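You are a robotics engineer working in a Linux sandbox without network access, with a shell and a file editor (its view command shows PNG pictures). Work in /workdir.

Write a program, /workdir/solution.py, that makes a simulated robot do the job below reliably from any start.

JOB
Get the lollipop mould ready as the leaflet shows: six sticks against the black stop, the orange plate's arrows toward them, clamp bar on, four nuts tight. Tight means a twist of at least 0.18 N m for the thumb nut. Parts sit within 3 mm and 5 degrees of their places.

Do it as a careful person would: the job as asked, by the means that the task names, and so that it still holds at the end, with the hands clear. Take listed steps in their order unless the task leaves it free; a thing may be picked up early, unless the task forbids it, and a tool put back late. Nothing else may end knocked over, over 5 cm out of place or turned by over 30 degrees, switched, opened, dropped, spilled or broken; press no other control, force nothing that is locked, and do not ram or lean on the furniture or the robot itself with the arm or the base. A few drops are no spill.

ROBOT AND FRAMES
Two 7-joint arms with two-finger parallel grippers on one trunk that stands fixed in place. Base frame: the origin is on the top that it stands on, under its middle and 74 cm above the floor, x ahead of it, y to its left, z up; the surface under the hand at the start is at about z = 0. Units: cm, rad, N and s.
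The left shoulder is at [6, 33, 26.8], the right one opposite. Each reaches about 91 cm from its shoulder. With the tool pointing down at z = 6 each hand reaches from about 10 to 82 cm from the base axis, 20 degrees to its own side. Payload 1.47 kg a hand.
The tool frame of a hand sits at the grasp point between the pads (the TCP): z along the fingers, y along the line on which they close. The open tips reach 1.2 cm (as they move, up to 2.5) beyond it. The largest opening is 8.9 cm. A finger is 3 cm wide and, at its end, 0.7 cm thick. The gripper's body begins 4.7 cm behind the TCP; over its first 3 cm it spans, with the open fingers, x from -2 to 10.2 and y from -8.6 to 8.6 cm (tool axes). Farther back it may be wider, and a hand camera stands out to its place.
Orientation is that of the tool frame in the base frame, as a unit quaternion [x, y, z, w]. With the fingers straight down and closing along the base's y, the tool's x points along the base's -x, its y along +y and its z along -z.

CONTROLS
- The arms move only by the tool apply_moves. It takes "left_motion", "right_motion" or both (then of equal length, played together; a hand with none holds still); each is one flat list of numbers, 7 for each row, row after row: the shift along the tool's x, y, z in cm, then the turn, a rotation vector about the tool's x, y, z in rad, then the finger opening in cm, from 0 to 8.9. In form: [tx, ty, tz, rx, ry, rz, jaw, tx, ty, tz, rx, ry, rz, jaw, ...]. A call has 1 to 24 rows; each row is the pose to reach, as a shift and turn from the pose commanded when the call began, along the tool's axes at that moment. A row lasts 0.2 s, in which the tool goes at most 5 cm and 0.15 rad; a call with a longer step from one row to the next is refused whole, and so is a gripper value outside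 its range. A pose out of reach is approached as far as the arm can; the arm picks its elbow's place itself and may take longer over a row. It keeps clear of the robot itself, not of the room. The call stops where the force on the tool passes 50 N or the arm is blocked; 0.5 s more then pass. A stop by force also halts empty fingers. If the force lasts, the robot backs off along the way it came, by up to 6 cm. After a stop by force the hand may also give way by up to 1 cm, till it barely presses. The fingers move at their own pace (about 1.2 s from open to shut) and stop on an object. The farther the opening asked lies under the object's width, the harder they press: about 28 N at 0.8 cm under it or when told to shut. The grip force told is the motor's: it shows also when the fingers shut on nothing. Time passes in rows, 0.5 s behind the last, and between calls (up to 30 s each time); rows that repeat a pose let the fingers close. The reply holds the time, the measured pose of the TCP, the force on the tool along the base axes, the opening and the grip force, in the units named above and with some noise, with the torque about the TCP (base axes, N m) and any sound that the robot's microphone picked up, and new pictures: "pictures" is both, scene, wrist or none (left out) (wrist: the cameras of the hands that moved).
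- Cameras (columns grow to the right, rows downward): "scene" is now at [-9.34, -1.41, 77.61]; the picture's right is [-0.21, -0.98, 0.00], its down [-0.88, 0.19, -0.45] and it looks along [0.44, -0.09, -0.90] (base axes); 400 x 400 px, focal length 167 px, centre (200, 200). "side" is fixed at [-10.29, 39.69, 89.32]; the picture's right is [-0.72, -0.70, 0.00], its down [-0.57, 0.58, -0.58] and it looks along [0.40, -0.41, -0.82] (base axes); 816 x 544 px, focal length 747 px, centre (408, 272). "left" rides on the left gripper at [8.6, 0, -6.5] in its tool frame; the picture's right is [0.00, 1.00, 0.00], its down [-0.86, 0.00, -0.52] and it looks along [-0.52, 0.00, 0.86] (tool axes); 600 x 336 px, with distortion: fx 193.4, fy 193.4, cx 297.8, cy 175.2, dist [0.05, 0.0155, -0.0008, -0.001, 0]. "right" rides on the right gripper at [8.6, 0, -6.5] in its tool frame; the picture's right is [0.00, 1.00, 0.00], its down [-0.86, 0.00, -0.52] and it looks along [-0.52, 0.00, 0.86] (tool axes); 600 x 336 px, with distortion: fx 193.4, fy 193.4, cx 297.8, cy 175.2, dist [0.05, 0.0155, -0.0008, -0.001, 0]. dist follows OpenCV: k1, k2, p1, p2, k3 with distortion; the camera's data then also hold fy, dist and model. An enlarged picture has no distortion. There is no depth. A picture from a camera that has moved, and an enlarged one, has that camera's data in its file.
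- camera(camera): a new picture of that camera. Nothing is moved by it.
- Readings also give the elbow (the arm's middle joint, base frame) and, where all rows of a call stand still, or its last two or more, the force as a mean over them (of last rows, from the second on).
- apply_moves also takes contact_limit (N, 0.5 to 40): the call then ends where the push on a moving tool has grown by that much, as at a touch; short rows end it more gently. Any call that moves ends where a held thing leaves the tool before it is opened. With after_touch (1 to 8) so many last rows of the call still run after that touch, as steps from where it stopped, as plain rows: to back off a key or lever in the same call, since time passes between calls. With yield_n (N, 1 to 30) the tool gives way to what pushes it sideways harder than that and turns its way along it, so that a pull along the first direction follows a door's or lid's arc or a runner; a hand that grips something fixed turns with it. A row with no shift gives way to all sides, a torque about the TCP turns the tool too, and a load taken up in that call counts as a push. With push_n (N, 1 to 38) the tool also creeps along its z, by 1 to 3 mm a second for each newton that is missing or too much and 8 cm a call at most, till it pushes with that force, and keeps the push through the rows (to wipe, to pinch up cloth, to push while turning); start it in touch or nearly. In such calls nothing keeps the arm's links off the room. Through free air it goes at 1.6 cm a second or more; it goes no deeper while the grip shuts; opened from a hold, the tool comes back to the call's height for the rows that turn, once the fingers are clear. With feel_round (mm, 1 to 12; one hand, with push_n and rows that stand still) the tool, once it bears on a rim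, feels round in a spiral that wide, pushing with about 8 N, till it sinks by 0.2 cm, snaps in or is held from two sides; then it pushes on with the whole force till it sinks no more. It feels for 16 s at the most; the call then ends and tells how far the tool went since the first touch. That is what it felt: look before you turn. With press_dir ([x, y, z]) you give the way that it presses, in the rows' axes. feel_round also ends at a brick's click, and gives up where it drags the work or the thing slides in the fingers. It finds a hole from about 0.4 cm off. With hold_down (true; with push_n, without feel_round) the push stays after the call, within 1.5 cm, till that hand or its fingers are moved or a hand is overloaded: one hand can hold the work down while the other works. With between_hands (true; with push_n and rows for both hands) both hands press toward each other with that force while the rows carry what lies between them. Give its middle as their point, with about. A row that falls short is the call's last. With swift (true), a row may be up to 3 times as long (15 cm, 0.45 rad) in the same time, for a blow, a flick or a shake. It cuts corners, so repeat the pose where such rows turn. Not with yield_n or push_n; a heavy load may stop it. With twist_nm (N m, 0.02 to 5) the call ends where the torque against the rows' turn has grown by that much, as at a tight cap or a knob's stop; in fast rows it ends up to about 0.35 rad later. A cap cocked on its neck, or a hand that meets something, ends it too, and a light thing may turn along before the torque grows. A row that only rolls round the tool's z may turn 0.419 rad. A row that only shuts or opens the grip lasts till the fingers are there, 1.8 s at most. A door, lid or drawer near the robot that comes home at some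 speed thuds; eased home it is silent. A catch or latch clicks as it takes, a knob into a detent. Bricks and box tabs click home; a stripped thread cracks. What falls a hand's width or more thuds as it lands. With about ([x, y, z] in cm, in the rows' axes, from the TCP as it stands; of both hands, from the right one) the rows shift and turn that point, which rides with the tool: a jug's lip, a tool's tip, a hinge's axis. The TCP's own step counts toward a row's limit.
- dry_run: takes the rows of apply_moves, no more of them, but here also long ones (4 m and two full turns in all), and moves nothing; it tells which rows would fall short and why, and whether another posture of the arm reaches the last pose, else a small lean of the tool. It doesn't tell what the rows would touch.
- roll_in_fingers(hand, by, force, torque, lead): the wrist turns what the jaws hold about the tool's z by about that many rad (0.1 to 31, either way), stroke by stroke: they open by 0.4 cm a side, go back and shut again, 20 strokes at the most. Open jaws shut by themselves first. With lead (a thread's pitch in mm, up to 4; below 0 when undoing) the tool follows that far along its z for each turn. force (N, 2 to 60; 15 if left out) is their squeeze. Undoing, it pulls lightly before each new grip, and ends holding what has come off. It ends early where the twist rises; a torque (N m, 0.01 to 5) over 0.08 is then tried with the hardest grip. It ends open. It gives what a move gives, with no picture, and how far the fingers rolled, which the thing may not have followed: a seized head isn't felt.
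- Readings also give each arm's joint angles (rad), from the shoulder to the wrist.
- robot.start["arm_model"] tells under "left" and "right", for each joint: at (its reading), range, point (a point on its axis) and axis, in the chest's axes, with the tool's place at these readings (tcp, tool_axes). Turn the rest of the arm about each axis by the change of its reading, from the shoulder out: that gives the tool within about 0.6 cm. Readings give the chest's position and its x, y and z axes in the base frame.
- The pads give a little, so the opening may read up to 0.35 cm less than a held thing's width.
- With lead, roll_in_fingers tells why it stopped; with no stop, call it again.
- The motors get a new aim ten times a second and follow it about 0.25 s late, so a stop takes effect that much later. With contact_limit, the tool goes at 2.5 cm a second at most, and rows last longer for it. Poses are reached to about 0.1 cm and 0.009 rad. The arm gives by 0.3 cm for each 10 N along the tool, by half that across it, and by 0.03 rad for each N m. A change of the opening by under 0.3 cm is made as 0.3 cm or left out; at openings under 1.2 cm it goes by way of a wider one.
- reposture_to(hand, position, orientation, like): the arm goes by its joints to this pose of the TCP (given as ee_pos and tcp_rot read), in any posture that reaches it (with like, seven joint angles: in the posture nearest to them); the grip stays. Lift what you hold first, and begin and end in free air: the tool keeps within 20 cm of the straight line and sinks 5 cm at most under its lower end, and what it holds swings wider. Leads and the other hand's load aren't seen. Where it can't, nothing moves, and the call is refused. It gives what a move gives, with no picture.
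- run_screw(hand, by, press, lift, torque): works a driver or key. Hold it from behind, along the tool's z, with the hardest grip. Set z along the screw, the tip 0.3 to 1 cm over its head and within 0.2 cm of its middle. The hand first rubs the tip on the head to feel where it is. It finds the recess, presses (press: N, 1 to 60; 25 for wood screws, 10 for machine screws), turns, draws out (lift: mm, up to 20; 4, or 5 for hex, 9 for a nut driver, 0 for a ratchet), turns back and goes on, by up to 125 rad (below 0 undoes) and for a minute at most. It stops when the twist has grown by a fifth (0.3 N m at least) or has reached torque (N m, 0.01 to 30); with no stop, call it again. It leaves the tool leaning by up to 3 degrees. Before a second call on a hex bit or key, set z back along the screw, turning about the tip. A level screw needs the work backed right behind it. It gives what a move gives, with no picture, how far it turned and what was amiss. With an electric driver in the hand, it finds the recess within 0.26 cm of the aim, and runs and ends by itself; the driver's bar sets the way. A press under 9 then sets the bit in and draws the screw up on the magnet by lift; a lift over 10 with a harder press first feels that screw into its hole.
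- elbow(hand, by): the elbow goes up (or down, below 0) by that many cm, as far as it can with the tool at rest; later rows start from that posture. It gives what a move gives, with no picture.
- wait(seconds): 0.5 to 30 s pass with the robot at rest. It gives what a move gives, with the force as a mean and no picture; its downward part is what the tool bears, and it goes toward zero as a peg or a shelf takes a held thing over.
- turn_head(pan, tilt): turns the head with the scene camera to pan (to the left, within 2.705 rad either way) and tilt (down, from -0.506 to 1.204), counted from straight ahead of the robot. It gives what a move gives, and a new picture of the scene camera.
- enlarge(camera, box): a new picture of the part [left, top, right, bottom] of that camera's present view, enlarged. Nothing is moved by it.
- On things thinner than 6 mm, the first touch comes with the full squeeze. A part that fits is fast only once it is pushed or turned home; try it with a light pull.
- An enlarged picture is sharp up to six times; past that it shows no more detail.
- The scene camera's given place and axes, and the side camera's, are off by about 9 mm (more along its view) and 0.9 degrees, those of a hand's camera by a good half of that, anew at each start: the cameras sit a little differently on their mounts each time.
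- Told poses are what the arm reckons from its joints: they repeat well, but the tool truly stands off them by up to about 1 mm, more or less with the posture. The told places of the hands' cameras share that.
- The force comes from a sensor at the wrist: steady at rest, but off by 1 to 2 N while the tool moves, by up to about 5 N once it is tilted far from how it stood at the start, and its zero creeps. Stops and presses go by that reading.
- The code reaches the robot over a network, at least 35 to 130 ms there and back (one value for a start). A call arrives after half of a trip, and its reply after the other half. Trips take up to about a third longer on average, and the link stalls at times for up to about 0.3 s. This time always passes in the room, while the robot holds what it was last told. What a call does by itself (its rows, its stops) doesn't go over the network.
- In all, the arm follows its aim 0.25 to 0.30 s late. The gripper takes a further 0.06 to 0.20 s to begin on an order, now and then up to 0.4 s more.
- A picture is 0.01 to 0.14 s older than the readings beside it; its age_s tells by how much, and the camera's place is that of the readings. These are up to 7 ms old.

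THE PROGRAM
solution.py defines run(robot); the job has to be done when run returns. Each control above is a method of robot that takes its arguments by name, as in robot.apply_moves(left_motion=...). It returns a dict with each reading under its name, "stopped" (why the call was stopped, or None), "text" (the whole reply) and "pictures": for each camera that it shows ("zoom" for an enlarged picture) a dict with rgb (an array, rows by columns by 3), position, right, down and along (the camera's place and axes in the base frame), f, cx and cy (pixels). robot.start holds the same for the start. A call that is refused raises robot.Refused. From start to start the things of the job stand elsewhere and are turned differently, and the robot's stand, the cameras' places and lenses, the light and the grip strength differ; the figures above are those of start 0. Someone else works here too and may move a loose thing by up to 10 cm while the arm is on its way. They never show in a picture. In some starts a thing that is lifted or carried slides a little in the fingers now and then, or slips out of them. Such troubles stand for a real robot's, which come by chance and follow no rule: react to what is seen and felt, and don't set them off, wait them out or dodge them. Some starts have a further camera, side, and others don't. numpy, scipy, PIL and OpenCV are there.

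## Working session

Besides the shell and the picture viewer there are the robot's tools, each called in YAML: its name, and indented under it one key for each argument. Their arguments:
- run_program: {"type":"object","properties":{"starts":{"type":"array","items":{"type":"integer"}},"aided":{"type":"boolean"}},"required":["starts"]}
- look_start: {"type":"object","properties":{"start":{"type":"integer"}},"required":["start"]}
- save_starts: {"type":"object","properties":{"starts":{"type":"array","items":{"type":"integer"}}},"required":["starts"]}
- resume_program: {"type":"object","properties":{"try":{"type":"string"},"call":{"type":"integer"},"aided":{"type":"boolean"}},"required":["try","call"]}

Start 0 reads:
time: 0.0
left_ee_pos: [39.47, 24.07, 34.02]
left_tcp_rot: [0.001, 1.0, -0.001, 0.0]
left_contact_force: [0.0, 0.0, 0.0]
left_wrist_torque: [0.0, 0.0, 0.0]
left_grip_width: 8.88
left_grip_force: 0.0
left_joint angles: [1.339, -0.696, -0.747, 2.122, -0.45, 1.569, -2.421]
left_elbow: [5.81, 49.21, 51.7]
right_ee_pos: [45.39, -9.03, 25.46]
right_tcp_rot: [0.001, 1.0, 0.0, 0.0]
right_contact_force: [0.0, 0.0, 0.0]
right_wrist_torque: [0.0, 0.0, 0.0]
right_grip_width: 8.88
right_grip_force: 0.0
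right_joint angles: [0.473, -0.044, 0.072, 2.012, 0.003, 1.173, -2.597]
right_elbow: [9.32, -30.91, 56.29]
chest position: [-0.01, 0.01, 26.8]
chest axes: [[1.0, -0.0004, 0.0], [0.0004, 1.0, 0.0], [0.0, 0.0, 1.0]]
head pan, tilt: [-0.209, 1.11]
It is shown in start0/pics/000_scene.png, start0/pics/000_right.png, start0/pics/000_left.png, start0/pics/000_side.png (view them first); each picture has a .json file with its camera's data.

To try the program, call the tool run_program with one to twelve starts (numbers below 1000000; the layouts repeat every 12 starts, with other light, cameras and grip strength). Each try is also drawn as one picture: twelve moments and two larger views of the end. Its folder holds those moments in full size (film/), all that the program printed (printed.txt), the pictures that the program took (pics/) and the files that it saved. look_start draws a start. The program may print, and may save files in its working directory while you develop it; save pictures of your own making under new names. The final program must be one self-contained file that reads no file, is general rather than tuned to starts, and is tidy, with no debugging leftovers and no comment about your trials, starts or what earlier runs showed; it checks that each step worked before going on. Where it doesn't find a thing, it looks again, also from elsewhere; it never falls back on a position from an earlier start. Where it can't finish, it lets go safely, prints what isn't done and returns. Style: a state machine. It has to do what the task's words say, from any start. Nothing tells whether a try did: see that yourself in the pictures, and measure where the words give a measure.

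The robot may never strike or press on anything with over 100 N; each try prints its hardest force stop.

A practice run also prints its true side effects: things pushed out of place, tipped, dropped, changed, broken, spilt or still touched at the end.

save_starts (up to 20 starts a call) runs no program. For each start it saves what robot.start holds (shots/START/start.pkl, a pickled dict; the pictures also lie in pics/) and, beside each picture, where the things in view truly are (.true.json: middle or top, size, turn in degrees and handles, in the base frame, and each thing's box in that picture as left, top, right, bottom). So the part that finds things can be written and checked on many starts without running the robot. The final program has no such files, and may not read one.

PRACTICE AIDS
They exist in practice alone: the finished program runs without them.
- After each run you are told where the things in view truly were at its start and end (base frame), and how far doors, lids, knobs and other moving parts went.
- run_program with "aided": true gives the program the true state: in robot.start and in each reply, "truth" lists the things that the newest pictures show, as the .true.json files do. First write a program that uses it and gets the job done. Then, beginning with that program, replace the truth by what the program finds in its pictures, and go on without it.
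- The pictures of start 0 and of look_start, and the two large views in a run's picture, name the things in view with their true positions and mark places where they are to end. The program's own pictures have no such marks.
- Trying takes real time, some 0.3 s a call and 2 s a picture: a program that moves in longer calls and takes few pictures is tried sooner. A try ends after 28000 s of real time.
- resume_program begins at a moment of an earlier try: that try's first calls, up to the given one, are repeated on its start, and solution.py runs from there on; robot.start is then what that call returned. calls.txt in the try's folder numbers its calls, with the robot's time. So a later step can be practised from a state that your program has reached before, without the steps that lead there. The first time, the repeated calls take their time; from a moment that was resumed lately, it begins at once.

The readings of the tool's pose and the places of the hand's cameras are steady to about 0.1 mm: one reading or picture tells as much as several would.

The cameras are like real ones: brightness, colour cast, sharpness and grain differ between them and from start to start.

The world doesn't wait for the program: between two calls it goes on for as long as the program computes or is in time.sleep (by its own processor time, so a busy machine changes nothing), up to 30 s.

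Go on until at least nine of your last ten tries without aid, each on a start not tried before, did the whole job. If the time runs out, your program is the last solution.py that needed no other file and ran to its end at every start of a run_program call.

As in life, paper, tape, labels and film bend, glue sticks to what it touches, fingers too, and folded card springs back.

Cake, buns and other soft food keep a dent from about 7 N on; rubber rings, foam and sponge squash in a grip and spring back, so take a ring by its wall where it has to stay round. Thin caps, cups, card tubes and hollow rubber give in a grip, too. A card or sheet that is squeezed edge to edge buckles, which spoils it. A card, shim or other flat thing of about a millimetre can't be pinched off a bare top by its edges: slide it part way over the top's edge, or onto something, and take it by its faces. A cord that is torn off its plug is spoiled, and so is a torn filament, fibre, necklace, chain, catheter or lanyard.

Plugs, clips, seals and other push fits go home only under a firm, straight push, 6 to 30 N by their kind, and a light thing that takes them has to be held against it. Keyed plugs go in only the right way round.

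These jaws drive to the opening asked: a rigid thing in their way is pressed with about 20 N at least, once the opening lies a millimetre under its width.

```bash
cd /workdir && ls -laR . | head -50 && for f in start0/pics/*.json; do echo $f; cat $f; echo; done; nproc; free -g; python3 -c "import cv2, scipy, numpy; print(cv2.__version__, scipy.__version__, numpy.__version__)"
```

```text
.:
total 16
drwxr-xr-x  4 agent agent 4096 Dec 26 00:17 .
drwxr-xr-x 22 root  root  4096 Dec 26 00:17 ..
drwxr-xr-x  2 agent agent 4096 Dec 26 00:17 pics
drwxr-xr-x  3 agent agent 4096 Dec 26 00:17 start0

./pics:
total 8
drwxr-xr-x 2 agent agent 4096 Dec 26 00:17 .
drwxr-xr-x 4 agent agent 4096 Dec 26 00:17 ..

./start0:
total 12
drwxr-xr-x 3 agent agent 4096 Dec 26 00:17 .
drwxr-xr-x 4 agent agent 4096 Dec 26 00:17 ..
drwxr-xr-x 2 agent agent 4096 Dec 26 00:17 pics

./start0/pics:
total 1580
drwxr-xr-x 2 agent agent   4096 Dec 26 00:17 .
drwxr-xr-x 3 agent agent   4096 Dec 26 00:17 ..
-rw-r--r-- 1 agent agent    269 Jan  1  1970 000_left.json
-rw-r--r-- 1 agent agent 292159 Jan  1  1970 000_left.png
-rw-r--r-- 1 agent agent    270 Jan  1  1970 000_right.json
-rw-r--r-- 1 agent agent 309492 Jan  1  1970 000_right.png
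-rw-r--r-- 1 agent agent    195 Jan  1  1970 000_scene.json
-rw-r--r-- 1 agent agent 252681 Jan  1  1970 000_scene.png
-rw-r--r-- 1 agent agent    195 Jan  1  1970 000_side.json
-rw-r--r-- 1 agent agent 730874 Jan  1  1970 000_side.png
start0/pics/000_left.json
{"position": [30.83, 24.0, 40.51], "right": [0.0025, 1.0, -0.0019], "down": [0.8564, -0.0011, 0.5163], "along": [0.5163, -0.0029, -0.8564], "f": 193.4, "cx": 297.8, "cy": 175.2, "fy": 193.4, "dist": [0.05, 0.0155, -0.0008, -0.001, 0], "model": "radial", "age_s": 0.031}
start0/pics/000_right.json
{"position": [36.67, -8.98, 31.91], "right": [0.0021, 1.0, -0.0004], "down": [0.8561, -0.0016, 0.5167], "along": [0.5167, -0.0015, -0.8561], "f": 193.4, "cx": 297.8, "cy": 175.2, "fy": 193.4, "dist": [0.05, 0.0155, -0.0008, -0.001, 0], "model": "radial", "age_s": 0.019}
start0/pics/000_scene.json
{"position": [-9.34, -1.41, 77.61], "right": [-0.2077, -0.9782, 0.0], "down": [-0.8759, 0.186, -0.4452], "along": [0.4354, -0.0925, -0.8955], "f": 166.6, "cx": 200.0, "cy": 200.0, "age_s": 0.039}
start0/pics/000_side.json
{"position": [-10.29, 39.69, 89.32], "right": [-0.7153, -0.6988, 0.0], "down": [-0.57, 0.5835, -0.5785], "along": [0.4043, -0.4138, -0.8157], "f": 747.3, "cx": 408.0, "cy": 272.0, "age_s": 0.077}
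2
               total        used        free      shared  buff/cache   available
Mem:               3           0           3           0           0           3
Swap:              0           0           0
4.12.0 1.16.1 2.3.5
```

View /workdir/start0/pics/000_scene.png

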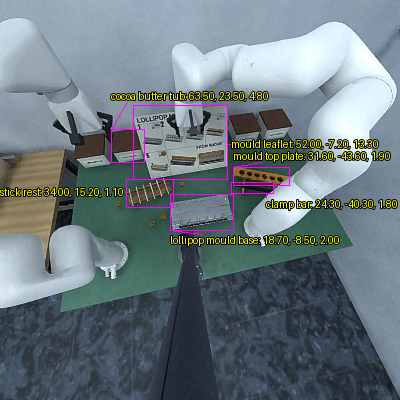

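View /workdir/start0/pics/000_side.png

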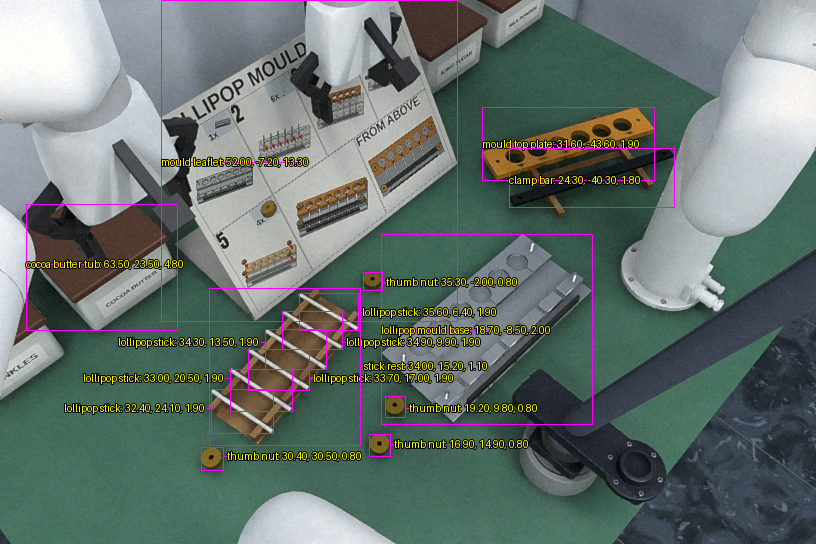

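View /workdir/start0/pics/000_right.png

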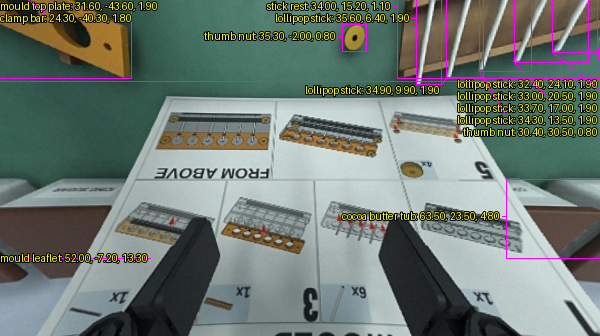

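View /workdir/start0/pics/000_left.png

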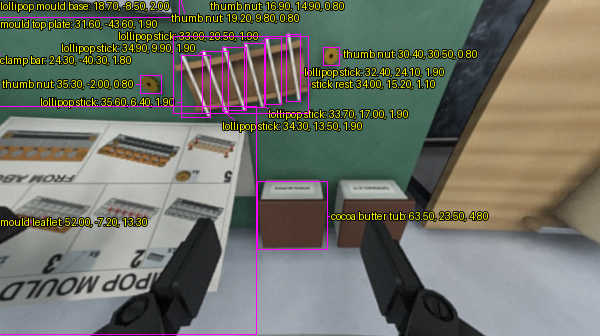

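save_starts:
  starts: [0,1,2,3,4,5,6,7,8,9,10,11]

```text
shots/0: start.pkl, pics/000_scene.true.json, pics/000_right.true.json, pics/000_left.true.json, pics/000_side.true.json
shots/1: start.pkl, pics/000_scene.true.json, pics/000_right.true.json, pics/000_left.true.json, pics/000_side.true.json
shots/2: start.pkl, pics/000_scene.true.json, pics/000_right.true.json, pics/000_left.true.json, pics/000_side.true.json
shots/3: start.pkl, pics/000_scene.true.json, pics/000_right.true.json, pics/000_left.true.json, pics/000_side.true.json
shots/4: start.pkl, pics/000_scene.true.json, pics/000_right.true.json, pics/000_left.true.json, pics/000_side.true.json
shots/5: start.pkl, pics/000_scene.true.json, pics/000_right.true.json, pics/000_left.true.json, pics/000_side.true.json
shots/6: start.pkl, pics/000_scene.true.json, pics/000_right.true.json, pics/000_left.true.json, pics/000_side.true.json
shots/7: start.pkl, pics/000_scene.true.json, pics/000_right.true.json, pics/000_left.true.json, pics/000_side.true.json
shots/8: start.pkl, pics/000_scene.true.json, pics/000_right.true.json, pics/000_left.true.json, pics/000_side.true.json
shots/9: start.pkl, pics/000_scene.true.json, pics/000_right.true.json, pics/000_left.true.json, pics/000_side.true.json
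shots/10: start.pkl, pics/000_scene.true.json, pics/000_right.true.json, pics/000_left.true.json, pics/000_side.true.json
shots/11: start.pkl, pics/000_scene.true.json, pics/000_right.true.json, pics/000_left.true.json, pics/000_side.true.json
```

```bash
cd /workdir && ls -R shots/0 shots/1; cat shots/0/pics/000_side.true.json; echo; cat shots/0/pics/000_scene.true.json; python3 -c "
import pickle
d=pickle.load(open('shots/0/start.pkl','rb'))
for k,v in d.items():
    if k=='pictures':
        for c,p in v.items(): print(c,{a:(b if a!='rgb' else b.shape) for a,b in p.items()})
    else: print(k,v)
"
```

```text
shots/0:
pics
start.pkl

shots/0/pics:
000_left.json
000_left.png
000_left.true.json
000_right.json
000_right.png
000_right.true.json
000_scene.json
000_scene.png
000_scene.true.json
000_side.json
000_side.png
000_side.true.json

shots/1:
pics
start.pkl

shots/1/pics:
000_left.json
000_left.png
000_left.true.json
000_right.json
000_right.png
000_right.true.json
000_scene.json
000_scene.png
000_scene.true.json
000_side.json
000_side.png
000_side.true.json
{"time_s": 0.0, "things": [{"name": "lollipop mould base", "centre": [18.7, -8.5, 2.0], "size": [29.0, 13.4, 3.9], "yaw": -91.0, "tilt": 0, "foot_top_z": [0.0, 3.9], "box": [381, 234, 592, 424]}, {"name": "lollipop stick", "centre": [32.4, 24.1, 1.9], "size": [0.5, 0.5, 10.0], "yaw": -80.0, "tilt": 90, "foot_top_z": [1.6, 2.3], "box": [211, 389, 273, 433]}, {"name": "lollipop stick", "centre": [33.0, 20.5, 1.9], "size": [0.5, 0.5, 10.0], "yaw": -80.0, "tilt": 90, "foot_top_z": [1.6, 2.3], "box": [230, 369, 292, 411]}, {"name": "lollipop stick", "centre": [33.7, 17.0, 1.9], "size": [0.5, 0.5, 10.0], "yaw": -80.0, "tilt": 90, "foot_top_z": [1.6, 2.3], "box": [248, 349, 309, 390]}, {"name": "lollipop stick", "centre":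 [34.3, 13.5, 1.9], "size": [0.5, 0.5, 10.0], "yaw": -80.0, "tilt": 90, "foot_top_z": [1.6, 2.3], "box": [265, 329, 326, 369]}, {"name": "lollipop stick", "centre": [34.9, 9.9, 1.9], "size": [0.5, 0.5, 10.0], "yaw": -80.0, "tilt": 90, "foot_top_z": [1.6, 2.3], "box": [282, 311, 342, 349]}, {"name": "lollipop stick", "centre": [35.6, 6.4, 1.9], "size": [0.5, 0.5, 10.0], "yaw": -80.0, "tilt": 90, "foot_top_z": [1.6, 2.3], "box": [299, 293, 358, 330]}, {"name": "mould top plate", "centre": [31.6, -43.6, 1.9], "size": [29.0, 5.6, 1.0], "yaw": -114.0, "tilt": 0, "foot_top_z": [1.4, 2.4], "box": [482, 107, 654, 180]}, {"name": "clamp bar", "centre": [24.3, -40.3, 1.8], "size": [29.0, 1.8, 0.7], "yaw": -114.0, "tilt": 0, "foot_top_z": [1.4, 2.1], "box": [509, 148, 674, 207]}, {"name": "thumb nut", "centre": [30.4, 30.5, 0.8], "size": [2.6, 2.6, 1.5], "yaw": -100.0, "tilt": 0, "foot_top_z": [0.0, 1.5], "box": [201, 447, 223, 470]}, {"name": "thumb nut", "centre": [16.9, 14.9, 0.8], "size": [2.6, 2.6, 1.5], "yaw": -102.0, "tilt": 0, "foot_top_z": [0.0, 1.5], "box": [369, 434, 390, 456]}, {"name": "thumb nut", "centre": [19.2, 9.8, 0.8], "size": [2.6, 2.6, 1.5], "yaw": -81.0, "tilt": 0, "foot_top_z": [0.0, 1.5], "box": [385, 396, 405, 417]}, {"name": "thumb nut", "centre": [35.3, -2.0, 0.8], "size": [2.6, 2.6, 1.5], "yaw": -116.0, "tilt": 0, "foot_top_z": [0.0, 1.5], "box": [363, 272, 382, 290]}, {"name": "mould leaflet", "centre": [52.0, -7.2, 13.3], "size": [42.0, 19.3, 26.5], "yaw": -90.0, "tilt": 0, "foot_top_z": [0.0, 26.5], "box": [161, 0, 457, 321]}, {"name": "stick rest", "centre": [34.0, 15.2, 1.1], "size": [22.0, 8.0, 2.1], "yaw": -80.0, "tilt": 0, "foot_top_z": [0.0, 2.1], "box": [209, 288, 360, 445]}, {"name": "cocoa butter tub", "centre": [63.5, 23.5, 4.8], "size": [14.8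, 14.8, 9.6], "yaw": -90.0, "tilt": 0, "foot_top_z": [0.0, 9.6], "box": [26, 204, 177, 330]}]}
{"time_s": 0.0, "things": [{"name": "lollipop mould base", "centre": [18.7, -8.5, 2.0], "size": [29.0, 13.4, 3.9], "yaw": -91.0, "tilt": 0, "foot_top_z": [0.0, 3.9], "box": [170, 194, 233, 230]}, {"name": "lollipop stick", "centre": [32.4, 24.1, 1.9], "size": [0.5, 0.5, 10.0], "yaw": -80.0, "tilt": 90, "foot_top_z": [1.6, 2.3]}, {"name": "lollipop stick", "centre": [33.0, 20.5, 1.9], "size": [0.5, 0.5, 10.0], "yaw": -80.0, "tilt": 90, "foot_top_z": [1.6, 2.3]}, {"name": "lollipop stick", "centre": [33.7, 17.0, 1.9], "size": [0.5, 0.5, 10.0], "yaw": -80.0, "tilt": 90, "foot_top_z": [1.6, 2.3]}, {"name": "lollipop stick", "centre": [34.3, 13.5, 1.9], "size": [0.5, 0.5, 10.0], "yaw": -80.0, "tilt": 90, "foot_top_z": [1.6, 2.3]}, {"name": "lollipop stick", "centre": [34.9, 9.9, 1.9], "size": [0.5, 0.5, 10.0], "yaw": -80.0, "tilt": 90, "foot_top_z": [1.6, 2.3]}, {"name": "lollipop stick", "centre": [35.6, 6.4, 1.9], "size": [0.5, 0.5, 10.0], "yaw": -80.0, "tilt": 90, "foot_top_z": [1.6, 2.3]}, {"name": "mould top plate", "centre": [31.6, -43.6, 1.9], "size": [29.0, 5.6, 1.0], "yaw": -114.0, "tilt": 0, "foot_top_z": [1.4, 2.4], "box": [233, 167, 289, 185]}, {"name": "clamp bar", "centre": [24.3, -40.3, 1.8], "size": [29.0, 1.8, 0.7], "yaw": -114.0, "tilt": 0, "foot_top_z": [1.4, 2.1], "box": [231, 182, 273, 193]}, {"name": "thumb nut", "centre": [30.4, 30.5, 0.8], "size": [2.6, 2.6, 1.5], "yaw": -100.0, "tilt": 0, "foot_top_z": [0.0, 1.5]}, {"name": "thumb nut", "centre": [16.9, 14.9, 0.8], "size": [2.6, 2.6, 1.5], "yaw": -102.0, "tilt": 0, "foot_top_z": [0.0, 1.5]}, {"name": "thumb nut", "centre": [19.2, 9.8, 0.8], "size": [2.6, 2.6, 1.5], "yaw": -81.0, "tilt": 0, "foot_top_z": [0.0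, 1.5]}, {"name": "thumb nut", "centre": [35.3, -2.0, 0.8], "size": [2.6, 2.6, 1.5], "yaw": -116.0, "tilt": 0, "foot_top_z": [0.0, 1.5]}, {"name": "mould leaflet", "centre": [52.0, -7.2, 13.3], "size": [42.0, 19.3, 26.5], "yaw": -90.0, "tilt": 0, "foot_top_z": [0.0, 26.5], "box": [133, 105, 227, 179]}, {"name": "stick rest", "centre": [34.0, 15.2, 1.1], "size": [22.0, 8.0, 2.1], "yaw": -80.0, "tilt": 0, "foot_top_z": [0.0, 2.1], "box": [126, 179, 173, 207]}, {"name": "cocoa butter tub", "centre": [63.5, 23.5, 4.8], "size": [14.8, 14.8, 9.6], "yaw": -90.0, "tilt": 0, "foot_top_z": [0.0, 9.6], "box": [111, 129, 144, 162]}]}stopped None
text time: 0.0
left_ee_pos: [39.47, 24.07, 34.02]
left_tcp_rot: [0.001, 1.0, -0.001, 0.0]
left_contact_force: [0.0, 0.0, 0.0]
left_wrist_torque: [0.0, 0.0, 0.0]
left_grip_width: 8.88
left_grip_force: 0.0
left_joint angles: [1.339, -0.696, -0.747, 2.122, -0.45, 1.569, -2.421]
left_elbow: [5.81, 49.21, 51.7]
right_ee_pos: [45.39, -9.03, 25.46]
right_tcp_rot: [0.001, 1.0, 0.0, 0.0]
right_contact_force: [0.0, 0.0, 0.0]
right_wrist_torque: [0.0, 0.0, 0.0]
right_grip_width: 8.88
right_grip_force: 0.0
right_joint angles: [0.473, -0.044, 0.072, 2.012, 0.003, 1.173, -2.597]
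right_elbow: [9.32, -30.91, 56.29]
chest position: [-0.01, 0.01, 26.8]
chest axes: [[1.0, -0.0004, 0.0], [0.0004, 1.0, 0.0], [0.0, 0.0, 1.0]]
head pan, tilt: [-0.209, 1.11]
time 0.0
left_ee_pos [39.47, 24.07, 34.02]
left_tcp_rot [0.001, 1.0, -0.001, 0.0]
left_contact_force [0.0, 0.0, 0.0]
left_wrist_torque [0.0, 0.0, 0.0]
left_grip_width 8.88
left_grip_force 0.0
left_joint angles [1.339, -0.696, -0.747, 2.122, -0.45, 1.569, -2.421]
left_elbow [5.81, 49.21, 51.7]
right_ee_pos [45.39, -9.03, 25.46]
right_tcp_rot [0.001, 1.0, 0.0, 0.0]
right_contact_force [0.0, 0.0, 0.0]
right_wrist_torque [0.0, 0.0, 0.0]
right_grip_width 8.88
right_grip_force 0.0
right_joint angles [0.473, -0.044, 0.072, 2.012, 0.003, 1.173, -2.597]
right_elbow [9.32, -30.91, 56.29]
chest position [-0.01, 0.01, 26.8]
chest axes [[1.0, -0.0004, 0.0], [0.0004, 1.0, 0.0], [0.0, 0.0, 1.0]]
head pan, tilt [-0.209, 1.11]
scene {'position': array([-9.34, -1.41, 77.61]), 'right': array([-0.2077, -0.9782,  0.    ]), 'down': array([-0.8759,  0.186 , -0.4452]), 'along': array([ 0.4354, -0.0925, -0.8955]), 'f': 166.6, 'cx': 200.0, 'cy': 200.0, 'age_s': 0.039, 'rgb': (400, 400, 3)}
right {'position': array([36.67, -8.98, 31.91]), 'right': array([ 2.1e-03,  1.0e+00, -4.0e-04]), 'down': array([ 0.8561, -0.0016,  0.5167]), 'along': array([ 0.5167, -0.0015, -0.8561]), 'f': 193.4, 'cx': 297.8, 'cy': 175.2, 'fy': 193.4, 'dist': array([ 0.05  ,  0.0155, -0.0008, -0.001 ,  0.    ]), 'model': 'radial', 'age_s': 0.019, 'rgb': (336, 600, 3)}
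left {'position': array([30.83, 24.  , 40.51]), 'right': array([ 0.0025,  1.    , -0.0019]), 'down': array([ 0.8564, -0.0011,  0.5163]), 'along': array([ 0.5163, -0.0029, -0.8564]), 'f': 193.4, 'cx': 297.8, 'cy': 175.2, 'fy': 193.4, 'dist': array([ 0.05  ,  0.0155, -0.0008, -0.001 ,  0.    ]), 'model': 'radial', 'age_s': 0.031, 'rgb': (336, 600, 3)}
side {'position': array([-10.29,  39.69,  89.32]), 'right': array([-0.7153, -0.6988,  0.    ]), 'down': array([-0.57  ,  0.5835, -0.5785]), 'along': array([ 0.4043, -0.4138, -0.8157]), 'f': 747.3, 'cx': 408.0, 'cy': 272.0, 'age_s': 0.077, 'rgb': (544, 816, 3)}
arm_model {'left': {'at': [1.33867, -0.69674, -0.74683, 2.12197, -0.4496, 1.56975, -2.42112], 'range': [[-3.05433, 3.05433], [-2.02458, 2.05949], [-3.05433, 3.05433], [-0.05236, 3.15905], [-3.05433, 3.05433], [-1.65806, 3.10669], [-3.05433, 3.05433]], 'point': [[6.0, 33.0, 0.0], [6.0, 33.0, 0.0], [1.68, 51.3, 22.47], [5.83, 49.24, 24.95], [33.77, 29.15, 31.91], [33.77, 29.15, 31.91], [39.47, 24.12, 22.21]], 'axis': [[0.0, 0.0, -1.0], [0.9732, 0.23, 0.0], [0.1476, -0.6246, -0.7669], [0.5944, 0.6757, -0.4359], [-0.7507, 0.6606, 0.0004], [0.6606, 0.7507, -0.0014], [0.0005, 0.0015, 1.0]], 'slides': [False, False, False, False, False, False, False], 'tcp': [39.47, 24.1, 7.23], 'tool_axes': [[-1.0, 0.0012, 0.0005], [0.0012, 1.0, -0.0015], [-0.0005, -0.0015, -1.0]]}, 'right': {'at': [0.47316, -0.04416, 0.07226, 2.01324, 0.00332, 1.17251, -2.59653], 'range': [[-3.05433, 3.05433], [-2.02458, 2.05949], [-3.05433, 3.05433], [-0.05236, 3.15905], [-3.05433, 3.05433], [-1.65806, 3.10669], [-3.05433, 3.05433]], 'point': [[6.0, -33.0, 0.0], [6.0, -33.0, 0.0], [4.85, -33.59, 29.27], [9.33, -30.87, 29.51], [38.9, -12.95, 23.36], [38.9, -12.95, 23.36], [45.41, -9.02, 13.66]], 'axis': [[0.0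, 0.0, 1.0], [-0.4557, 0.8901, 0.0], [-0.0393, -0.0201, 0.999], [-0.5187, 0.855, -0.0032], [0.7887, 0.477, -0.3879], [-0.5176, 0.8556, -0.0002], [0.0, -0.0002, -1.0]], 'slides': [False, False, False, False, False, False, False], 'tcp': [45.41, -9.02, -1.32], 'tool_axes': [[-1.0, 0.001, 0.0], [0.001, 1.0, -0.0002], [0.0, -0.0002, -1.0]]}}
```

```bash
cd /workdir && mkdir -p dev && cat > dev/summ.py <<'E'
import pickle, json, glob, numpy as np
from PIL import Image
for s in range(12):
    d=pickle.load(open(f'shots/{s}/start.pkl','rb'))
    print('== start',s,'L',d['left_ee_pos'],'R',d['right_ee_pos'],d['right_tcp_rot'],'head',d['head pan, tilt'],'chest',d['chest position'],list(d['pictures']))
    th={}
    for f in glob.glob(f'shots/{s}/pics/*.true.json'):
        for t in json.load(open(f))['things']:
            th[(t['name'],tuple(t['centre']))]=t
    for k in sorted(th):
        t=th[k]
        if t['name']=='lollipop stick': continue
        print('   ',t['name'],t['centre'],t['size'],t['yaw'],t['foot_top_z'])
    print('    sticks',[tuple(th[k]['centre']) for k in sorted(th) if k[0]=='lollipop stick'])
ims=[pickle.load(open(f'shots/{s}/start.pkl','rb'))['pictures']['scene']['rgb'] for s in range(12)]
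Image.fromarray(np.vstack([np.hstack(ims[i*4:i*4+4]) for i in range(3)])).save('dev/scenes.png')
E
python3 dev/summ.py
```

```text
== start 0 L [39.47, 24.07, 34.02] R [45.39, -9.03, 25.46] [0.001, 1.0, 0.0, 0.0] head [-0.209, 1.11] chest [-0.01, 0.01, 26.8] ['scene', 'right', 'left', 'side']
    clamp bar [24.3, -40.3, 1.8] [29.0, 1.8, 0.7] -114.0 [1.4, 2.1]
    cocoa butter tub [63.5, 23.5, 4.8] [14.8, 14.8, 9.6] -90.0 [0.0, 9.6]
    lollipop mould base [18.7, -8.5, 2.0] [29.0, 13.4, 3.9] -91.0 [0.0, 3.9]
    mould leaflet [52.0, -7.2, 13.3] [42.0, 19.3, 26.5] -90.0 [0.0, 26.5]
    mould top plate [31.6, -43.6, 1.9] [29.0, 5.6, 1.0] -114.0 [1.4, 2.4]
    stick rest [34.0, 15.2, 1.1] [22.0, 8.0, 2.1] -80.0 [0.0, 2.1]
    thumb nut [16.9, 14.9, 0.8] [2.6, 2.6, 1.5] -102.0 [0.0, 1.5]
    thumb nut [19.2, 9.8, 0.8] [2.6, 2.6, 1.5] -81.0 [0.0, 1.5]
    thumb nut [30.4, 30.5, 0.8] [2.6, 2.6, 1.5] -100.0 [0.0, 1.5]
    thumb nut [35.3, -2.0, 0.8] [2.6, 2.6, 1.5] -116.0 [0.0, 1.5]
    sticks [(32.4, 24.1, 1.9), (33.0, 20.5, 1.9), (33.7, 17.0, 1.9), (34.3, 13.5, 1.9), (34.9, 9.9, 1.9), (35.6, 6.4, 1.9)]
== start 1 L [40.19, 39.87, 26.8] R [53.84, -5.89, 26.31] [0.0, 1.0, 0.0, 0.0] head [-0.258, 1.18] chest [0.0, -0.01, 26.8] ['scene', 'right', 'left', 'side']
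    clamp bar [22.2, -38.5, 1.8] [29.0, 1.8, 0.7] -108.0 [1.4, 2.1]
    cocoa butter tub [63.5, 28.5, 4.8] [14.8, 14.8, 9.6] -90.0 [0.0, 9.6]
    lollipop mould base [18.7, -3.6, 2.0] [29.0, 13.4, 3.9] -100.0 [0.0, 3.9]
    mould leaflet [60.7, -4.7, 13.3] [42.0, 19.3, 26.5] -85.0 [0.0, 26.5]
    mould top plate [29.8, -41.0, 1.9] [29.0, 5.6, 1.0] -108.0 [1.4, 2.4]
    sprinkles tub [63.5, 47.0, 4.8] [14.8, 14.8, 9.6] -90.0 [0.0, 9.6]
    thumb nut [14.8, 25.9, 0.8] [2.6, 2.6, 1.5] -57.0 [0.0, 1.5]
    thumb nut [23.6, 16.7, 0.8] [2.6, 2.6, 1.5] -103.0 [0.0, 1.5]
    thumb nut [25.6, 24.6, 0.8] [2.6, 2.6, 1.5] -109.0 [0.0, 1.5]
    thumb nut [29.8, 30.9, 0.8] [2.6, 2.6, 1.5] -88.0 [0.0, 1.5]
    sticks [(34.6, 24.9, 1.9), (34.7, 17.7, 1.9), (34.7, 21.3, 1.9), (34.8, 10.5, 1.9), (34.8, 14.1, 1.9), (34.9, 6.9, 1.9)]
== start 2 L [34.21, 36.65, 34.32] R [46.24, 1.75, 34.93] [0.001, 1.0, 0.0, 0.0] head [-0.192, 1.051] chest [0.01, -0.01, 26.79] ['scene', 'right', 'left', 'side']
    clamp bar [18.8, -39.8, 1.8] [29.0, 1.8, 0.7] -96.0 [1.4, 2.1]
    cocoa butter tub [63.5, 28.5, 4.8] [14.8, 14.8, 9.6] -90.0 [0.0, 9.6]
    lollipop mould base [20.2, -4.6, 2.0] [29.0, 13.4, 3.9] -99.0 [0.0, 3.9]
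    mould leaflet [60.3, -3.2, 13.3] [42.0, 19.3, 26.5] -95.0 [0.0, 26.5]
    mould top plate [26.8, -40.6, 1.9] [29.0, 5.6, 1.0] -96.0 [1.4, 2.4]
    stick rest [37.1, 26.2, 1.1] [22.0, 8.0, 2.1] -66.0 [0.0, 2.1]
    thumb nut [15.7, 15.8, 0.8] [2.6, 2.6, 1.5] -50.0 [0.0, 1.5]
    thumb nut [22.5, 35.5, 0.8] [2.6, 2.6, 1.5] -94.0 [0.0, 1.5]
    thumb nut [25.0, 26.0, 0.8] [2.6, 2.6, 1.5] -106.0 [0.0, 1.5]
    thumb nut [26.0, 17.5, 0.8] [2.6, 2.6, 1.5] -89.0 [0.0, 1.5]
    sticks [(33.5, 34.6, 1.9), (35.0, 31.3, 1.9), (36.4, 27.9, 1.9), (37.8, 24.6, 1.9), (39.3, 21.3, 1.9), (40.7, 18.0, 1.9)]
== start 3 L [42.47, 36.52, 31.96] R [45.62, -7.67, 26.67] [0.0, 1.0, 0.001, 0.0] head [-0.312, 1.201] chest [0.01, 0.0, 26.8] ['scene', 'right', 'left', 'side']
    clamp bar [23.3, -46.3, 1.8] [29.0, 1.8, 0.7] -82.0 [1.4, 2.1]
    cocoa butter tub [58.5, 23.5, 4.8] [14.8, 14.8, 9.6] -90.0 [0.0, 9.6]
    lollipop mould base [14.6, -11.2, 2.0] [29.0, 13.4, 3.9] -92.0 [0.0, 3.9]
    mould leaflet [50.2, -9.6, 13.3] [42.0, 19.3, 26.5] -90.0 [0.0, 26.5]
    mould top plate [31.3, -45.2, 1.9] [29.0, 5.6, 1.0] -82.0 [1.4, 2.4]
    sprinkles tub [58.5, 42.0, 4.8] [14.8, 14.8, 9.6] -90.0 [0.0, 9.6]
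    thumb nut [6.0, 11.8, 0.8] [2.6, 2.6, 1.5] -51.0 [0.0, 1.5]
    thumb nut [14.7, 9.2, 0.8] [2.6, 2.6, 1.5] -101.0 [0.0, 1.5]
    thumb nut [21.6, 9.3, 0.8] [2.6, 2.6, 1.5] -98.0 [0.0, 1.5]
    thumb nut [22.8, 28.1, 0.8] [2.6, 2.6, 1.5] -113.0 [0.0, 1.5]
    sticks [(31.3, 6.7, 1.9), (31.8, 10.3, 1.9), (32.3, 13.8, 1.9), (32.8, 17.4, 1.9), (33.4, 21.0, 1.9), (33.9, 24.5, 1.9)]
== start 4 L [41.15, 21.24, 30.25] R [36.79, -13.45, 34.91] [0.0, 1.0, 0.0, 0.0] head [-0.335, 1.127] chest [-0.0, -0.01, 26.79] ['scene', 'right', 'left', 'side']
    clamp bar [22.9, -50.2, 1.8] [29.0, 1.8, 0.7] -102.0 [1.4, 2.1]
    cocoa butter tub [63.5, 18.5, 4.8] [14.8, 14.8, 9.6] -90.0 [0.0, 9.6]
    lollipop mould base [19.2, -13.4, 2.0] [29.0, 13.4, 3.9] -92.0 [0.0, 3.9]
    mould leaflet [55.5, -14.9, 13.3] [42.0, 19.3, 26.5] -88.0 [0.0, 26.5]
    mould top plate [30.7, -51.8, 1.9] [29.0, 5.6, 1.0] -102.0 [1.4, 2.4]
    stick rest [35.3, 16.4, 1.1] [22.0, 8.0, 2.1] -79.0 [0.0, 2.1]
    thumb nut [14.8, 12.9, 0.8] [2.6, 2.6, 1.5] -93.0 [0.0, 1.5]
    thumb nut [17.9, 25.0, 0.8] [2.6, 2.6, 1.5] -103.0 [0.0, 1.5]
    thumb nut [20.2, 14.3, 0.8] [2.6, 2.6, 1.5] -62.0 [0.0, 1.5]
    thumb nut [36.0, -6.7, 0.8] [2.6, 2.6, 1.5] -59.0 [0.0, 1.5]
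    sticks [(33.6, 25.3, 1.9), (34.3, 21.8, 1.9), (35.0, 18.2, 1.9), (35.7, 14.7, 1.9), (36.3, 11.2, 1.9), (37.0, 7.6, 1.9)]
== start 5 L [32.0, 44.87, 26.35] R [45.64, 7.55, 24.51] [0.0, 1.0, 0.0, 0.0] head [-0.194, 1.114] chest [-0.0, -0.0, 26.8] ['scene', 'right', 'left', 'side']
    clamp bar [22.3, -39.6, 1.8] [29.0, 1.8, 0.7] -79.0 [1.4, 2.1]
    cocoa butter tub [58.5, 28.5, 4.8] [14.8, 14.8, 9.6] -90.0 [0.0, 9.6]
    lollipop mould base [15.8, -3.9, 2.0] [29.0, 13.4, 3.9] -84.0 [0.0, 3.9]
    mould leaflet [51.9, -6.1, 13.3] [42.0, 19.3, 26.5] -87.0 [0.0, 26.5]
    mould top plate [30.1, -38.1, 1.9] [29.0, 5.6, 1.0] -79.0 [1.4, 2.4]
    stick rest [31.9, 18.2, 1.1] [22.0, 8.0, 2.1] -95.0 [0.0, 2.1]
    thumb nut [6.6, 14.8, 0.8] [2.6, 2.6, 1.5] -87.0 [0.0, 1.5]
    thumb nut [12.5, 15.6, 0.8] [2.6, 2.6, 1.5] -117.0 [0.0, 1.5]
    thumb nut [21.8, 18.6, 0.8] [2.6, 2.6, 1.5] -94.0 [0.0, 1.5]
    thumb nut [29.3, 34.0, 0.8] [2.6, 2.6, 1.5] -98.0 [0.0, 1.5]
    sticks [(31.1, 9.3, 1.9), (31.4, 12.9, 1.9), (31.7, 16.5, 1.9), (32.0, 20.0, 1.9), (32.3, 23.6, 1.9), (32.7, 27.2, 1.9)]
== start 6 L [39.31, 32.71, 32.73] R [38.98, -3.58, 32.32] [0.0, 1.0, 0.0, 0.0] head [-0.26, 1.161] chest [0.0, -0.0, 26.79] ['scene', 'right', 'left', 'side']
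    clamp bar [19.5, -42.1, 1.8] [29.0, 1.8, 0.7] -85.0 [1.4, 2.1]
    cocoa butter tub [63.5, 23.5, 4.8] [14.8, 14.8, 9.6] -90.0 [0.0, 9.6]
    lollipop mould base [26.2, -8.7, 2.0] [29.0, 13.4, 3.9] -85.0 [0.0, 3.9]
    mould leaflet [55.1, -9.4, 13.3] [42.0, 19.3, 26.5] -74.0 [0.0, 26.5]
    mould top plate [27.4, -41.4, 1.9] [29.0, 5.6, 1.0] -85.0 [1.4, 2.4]
    stick rest [33.5, 19.0, 1.1] [22.0, 8.0, 2.1] -90.0 [0.0, 2.1]
    thumb nut [13.0, 24.0, 0.8] [2.6, 2.6, 1.5] -103.0 [0.0, 1.5]
    thumb nut [14.6, 11.6, 0.8] [2.6, 2.6, 1.5] -82.0 [0.0, 1.5]
    thumb nut [14.6, 17.3, 0.8] [2.6, 2.6, 1.5] -93.0 [0.0, 1.5]
    thumb nut [25.2, 12.9, 0.8] [2.6, 2.6, 1.5] -116.0 [0.0, 1.5]
    sticks [(33.5, 10.1, 1.9), (33.5, 13.7, 1.9), (33.5, 17.3, 1.9), (33.5, 20.9, 1.9), (33.5, 24.5, 1.9), (33.5, 28.1, 1.9)]
== start 7 L [41.41, 42.23, 28.99] R [46.19, -2.97, 29.42] [-0.001, 1.0, -0.001, 0.002] head [-0.304, 0.922] chest [0.0, 0.0, 26.8] ['scene', 'right', 'left', 'side']
    clamp bar [21.5, -49.0, 1.8] [29.0, 1.8, 0.7] -66.0 [1.4, 2.1]
    lollipop mould base [25.3, -9.9, 2.0] [29.0, 13.4, 3.9] -83.0 [0.0, 3.9]
    mould leaflet [61.9, -10.2, 13.3] [42.0, 19.3, 26.5] -93.0 [0.0, 26.5]
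    mould top plate [28.8, -45.7, 1.9] [29.0, 5.6, 1.0] -66.0 [1.4, 2.4]
    sprinkles tub [68.5, 42.0, 4.8] [14.8, 14.8, 9.6] -90.0 [0.0, 9.6]
    stick rest [38.9, 20.7, 1.1] [22.0, 8.0, 2.1] -82.0 [0.0, 2.1]
    thumb nut [20.3, 14.7, 0.8] [2.6, 2.6, 1.5] -99.0 [0.0, 1.5]
    thumb nut [21.1, 32.1, 0.8] [2.6, 2.6, 1.5] -63.0 [0.0, 1.5]
    thumb nut [22.0, 9.7, 0.8] [2.6, 2.6, 1.5] -69.0 [0.0, 1.5]
    thumb nut [23.3, 23.8, 0.8] [2.6, 2.6, 1.5] -66.0 [0.0, 1.5]
    sticks [(37.6, 29.6, 1.9), (38.1, 26.1, 1.9), (38.6, 22.5, 1.9), (39.1, 18.9, 1.9), (39.6, 15.4, 1.9), (40.2, 11.8, 1.9)]
== start 8 L [39.91, 50.14, 29.1] R [38.97, 3.7, 30.64] [0.001, 1.0, 0.0, 0.0] head [-0.185, 1.152] chest [-0.02, 0.01, 26.79] ['scene', 'right', 'left', 'side']
    clamp bar [26.3, -39.5, 1.8] [29.0, 1.8, 0.7] -103.0 [1.4, 2.1]
    lollipop mould base [25.6, -6.0, 2.0] [29.0, 13.4, 3.9] -100.0 [0.0, 3.9]
    mould leaflet [52.1, -2.5, 13.3] [42.0, 19.3, 26.5] -92.0 [0.0, 26.5]
    mould top plate [34.1, -41.4, 1.9] [29.0, 5.6, 1.0] -103.0 [1.4, 2.4]
    sprinkles tub [63.5, 47.0, 4.8] [14.8, 14.8, 9.6] -90.0 [0.0, 9.6]
    stick rest [33.6, 23.0, 1.1] [22.0, 8.0, 2.1] -85.0 [0.0, 2.1]
    thumb nut [12.7, 13.5, 0.8] [2.6, 2.6, 1.5] -100.0 [0.0, 1.5]
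    thumb nut [12.7, 24.6, 0.8] [2.6, 2.6, 1.5] -109.0 [0.0, 1.5]
    thumb nut [21.2, 29.1, 0.8] [2.6, 2.6, 1.5] -104.0 [0.0, 1.5]
    thumb nut [24.7, 15.7, 0.8] [2.6, 2.6, 1.5] -99.0 [0.0, 1.5]
    sticks [(32.8, 32.1, 1.9), (33.1, 28.5, 1.9), (33.4, 24.9, 1.9), (33.8, 21.3, 1.9), (34.1, 17.7, 1.9), (34.4, 14.1, 1.9)]
== start 9 L [35.3, 29.92, 34.78] R [37.89, -9.94, 34.28] [0.0, 1.0, 0.0, 0.0] head [-0.335, 1.098] chest [-0.01, -0.01, 26.82] ['scene', 'right', 'left', 'side']
    clamp bar [20.7, -48.5, 1.8] [29.0, 1.8, 0.7] -67.0 [1.4, 2.1]
    lollipop mould base [23.3, -8.5, 2.0] [29.0, 13.4, 3.9] -82.0 [0.0, 3.9]
    mould leaflet [65.5, -8.5, 13.3] [42.0, 19.3, 26.5] -96.0 [0.0, 26.5]
    mould top plate [28.1, -45.3, 1.9] [29.0, 5.6, 1.0] -67.0 [1.4, 2.4]
    stick rest [42.5, 14.6, 1.1] [22.0, 8.0, 2.1] -62.0 [0.0, 2.1]
    thumb nut [17.5, 16.0, 0.8] [2.6, 2.6, 1.5] -62.0 [0.0, 1.5]
    thumb nut [20.9, 28.6, 0.8] [2.6, 2.6, 1.5] -85.0 [0.0, 1.5]
    thumb nut [24.5, 18.0, 0.8] [2.6, 2.6, 1.5] -94.0 [0.0, 1.5]
    thumb nut [24.8, 10.4, 0.8] [2.6, 2.6, 1.5] -84.0 [0.0, 1.5]
    sticks [(38.3, 22.6, 1.9), (40.0, 19.4, 1.9), (41.7, 16.3, 1.9), (43.4, 13.1, 1.9), (45.0, 9.9, 1.9), (46.7, 6.7, 1.9)]
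== start 10 L [34.97, 47.96, 34.84] R [49.84, 0.92, 26.07] [0.001, 1.0, 0.0, 0.0] head [0.213, 1.129] chest [-0.01, 0.0, 26.8] ['scene', 'right', 'left', 'side']
    clamp bar [14.0, -18.9, 1.8] [29.0, 1.8, 0.7] -91.0 [1.4, 2.1]
    icing sugar tub [63.5, -18.5, 4.8] [14.8, 14.8, 9.6] -90.0 [0.0, 9.6]
    lollipop mould base [20.1, 14.7, 2.0] [29.0, 13.4, 3.9] -96.0 [0.0, 3.9]
    mould leaflet [52.8, 18.1, 13.3] [42.0, 19.3, 26.5] -92.0 [0.0, 26.5]
    mould top plate [22.0, -18.9, 1.9] [29.0, 5.6, 1.0] -91.0 [1.4, 2.4]
    stick rest [35.1, 46.6, 1.1] [22.0, 8.0, 2.1] -94.0 [0.0, 2.1]
    thumb nut [16.7, 35.5, 0.8] [2.6, 2.6, 1.5] -68.0 [0.0, 1.5]
    thumb nut [18.9, 42.1, 0.8] [2.6, 2.6, 1.5] -109.0 [0.0, 1.5]
    thumb nut [19.0, 48.4, 0.8] [2.6, 2.6, 1.5] -73.0 [0.0, 1.5]
    thumb nut [31.7, 25.3, 0.8] [2.6, 2.6, 1.5] -88.0 [0.0, 1.5]
    sticks [(34.5, 37.7, 1.9), (34.7, 41.3, 1.9), (35.0, 44.9, 1.9), (35.3, 48.4, 1.9), (35.5, 52.0, 1.9), (35.8, 55.6, 1.9)]
== start 11 L [46.18, 26.5, 25.07] R [43.86, -14.82, 29.66] [0.001, 1.0, 0.0, 0.0] head [-0.222, 1.077] chest [-0.01, -0.01, 26.8] ['scene', 'right', 'left', 'side']
    clamp bar [35.6, -41.9, 1.8] [29.0, 1.8, 0.7] -111.0 [1.4, 2.1]
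    cocoa butter tub [68.5, 23.5, 4.8] [14.8, 14.8, 9.6] -90.0 [0.0, 9.6]
    lollipop mould base [25.6, -10.1, 2.0] [29.0, 13.4, 3.9] -81.0 [0.0, 3.9]
    mould leaflet [63.9, -6.9, 13.3] [42.0, 19.3, 26.5] -89.0 [0.0, 26.5]
    mould top plate [43.0, -44.8, 1.9] [29.0, 5.6, 1.0] -111.0 [1.4, 2.4]
    stick rest [43.8, 6.7, 1.1] [22.0, 8.0, 2.1] -78.0 [0.0, 2.1]
    thumb nut [16.9, 29.6, 0.8] [2.6, 2.6, 1.5] -85.0 [0.0, 1.5]
    thumb nut [24.7, 13.5, 0.8] [2.6, 2.6, 1.5] -102.0 [0.0, 1.5]
    thumb nut [33.1, 10.7, 0.8] [2.6, 2.6, 1.5] -89.0 [0.0, 1.5]
    thumb nut [35.9, 22.2, 0.8] [2.6, 2.6, 1.5] -52.0 [0.0, 1.5]
    sticks [(42.0, 15.6, 1.9), (42.7, 12.1, 1.9), (43.5, 8.6, 1.9), (44.2, 5.0, 1.9), (44.9, 1.5, 1.9), (45.7, -2.0, 1.9)]
```

View /workdir/dev/scenes.png

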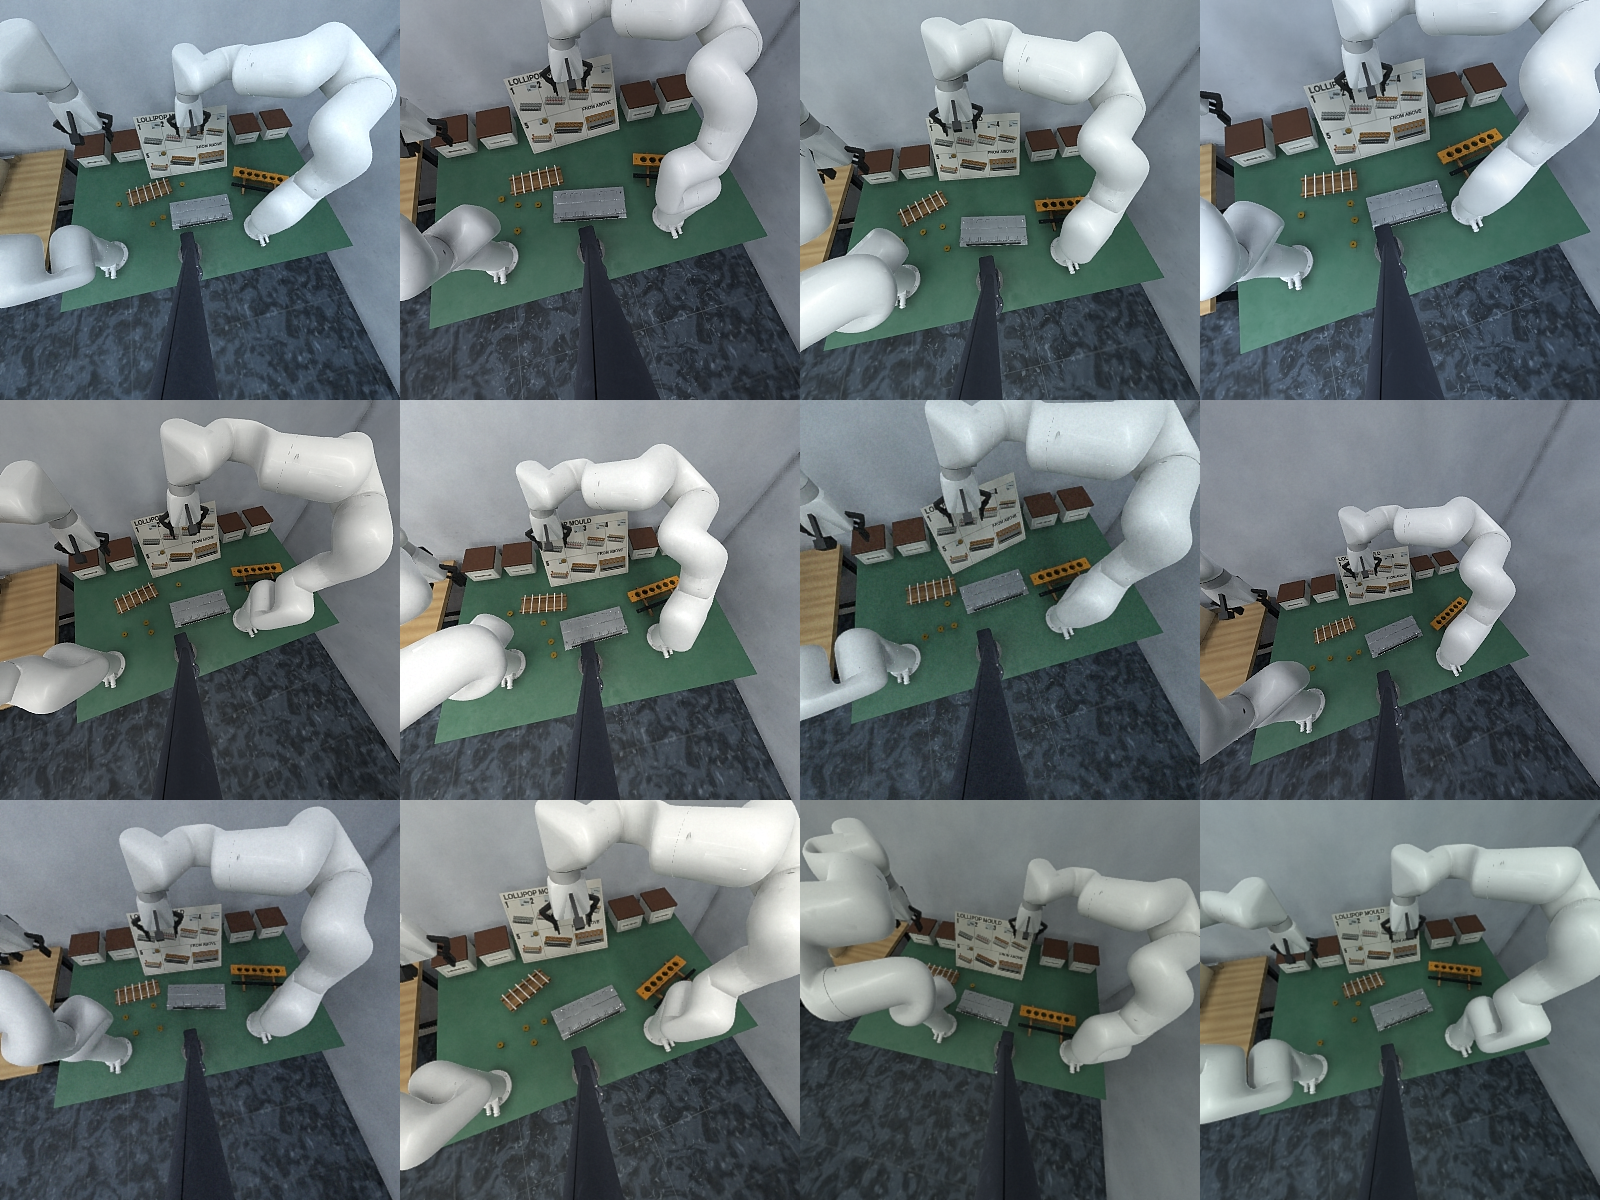

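```bash
cd /workdir && cat > solution.py <<'E'
import numpy as np, os, pickle, json
from scipy.spatial.transform import Rotation as Rot
from PIL import Image

def down(yaw):
    return Rot.from_euler('z', yaw) * Rot.from_quat([0,1,0,0])

class Arm:
    def __init__(s, robot, hand):
        s.r=robot; s.h=hand
        s.p=np.array(robot.start[hand+'_ee_pos'],float); s.R=Rot.from_quat(robot.start[hand+'_tcp_rot']); s.jaw=8.9
    def go(s,p,R=None,jaw=None,**kw):
        p=np.array(p,float); R=s.R if R is None else R; jaw=s.jaw if jaw is None else jaw
        d=s.R.inv().apply(p-s.p); rv=(s.R.inv()*R).as_rotvec()
        n=int(max(1,np.ceil(np.linalg.norm(d)/4),np.ceil(np.linalg.norm(rv)/0.14)))
        rows=[]
        for i in range(1,n+1): rows+=list(d*i/n)+list(rv*i/n)+[jaw]
        rep=s.r.apply_moves(**{s.h+'_motion':[float(x) for x in rows]},**kw)
        s.p=p;s.R=R;s.jaw=jaw
        print(s.h,p,rep[s.h+'_ee_pos'],rep['stopped'])
        return rep

def run(robot):
    print(os.getcwd(), os.listdir('.'))
    print([m for m in dir(robot) if not m.startswith('_')])
    print(json.dumps(robot.start.get('truth')))
    L=Arm(robot,'left'); R=Arm(robot,'right')
    rep=R.go([36,-40,25],down(0))
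    print(rep['text'])
    rep=L.go([36,35,30],down(0))
    rep=robot.enlarge(camera='scene',box=[130,95,230,195]); print(rep['text']); print({k:(v if k!='rgb' else v.shape) for k,v in rep['pictures']['zoom'].items()})
    rep=robot.enlarge(camera='side',box=[150,0,470,320])
    rep=robot.enlarge(camera='side',box=[370,220,600,440])
    rep=robot.enlarge(camera='scene',box=[168,180,238,250])
    rep=R.go([30,-42,12],down(0),pictures='wrist')
    rep=robot.enlarge(camera='right',box=[100,0,500,224]); print({k:(v if k!='rgb' else v.shape) for k,v in rep['pictures']['zoom'].items()})
    rep=R.go([28,-8.5,20],down(0))
    rep=R.go([24,-8.5,12],down(0),pictures='wrist')
    rep=robot.enlarge(camera='right',box=[100,0,500,224])
    rep=robot.enlarge(camera='right',box=[120,0,300,140])
    rep=robot.enlarge(camera='right',box=[300,0,480,140])
    rep=R.go([36,-7,22],down(0)*Rot.from_euler('y',-0.45),pictures='wrist')
    rep=robot.enlarge(camera='right',box=[100,0,500,300])
    rep=L.go([34,18,12],down(0),pictures='wrist')
    rep=robot.enlarge(camera='left',box=[100,0,500,224])
E
```

```text
(no output)
```

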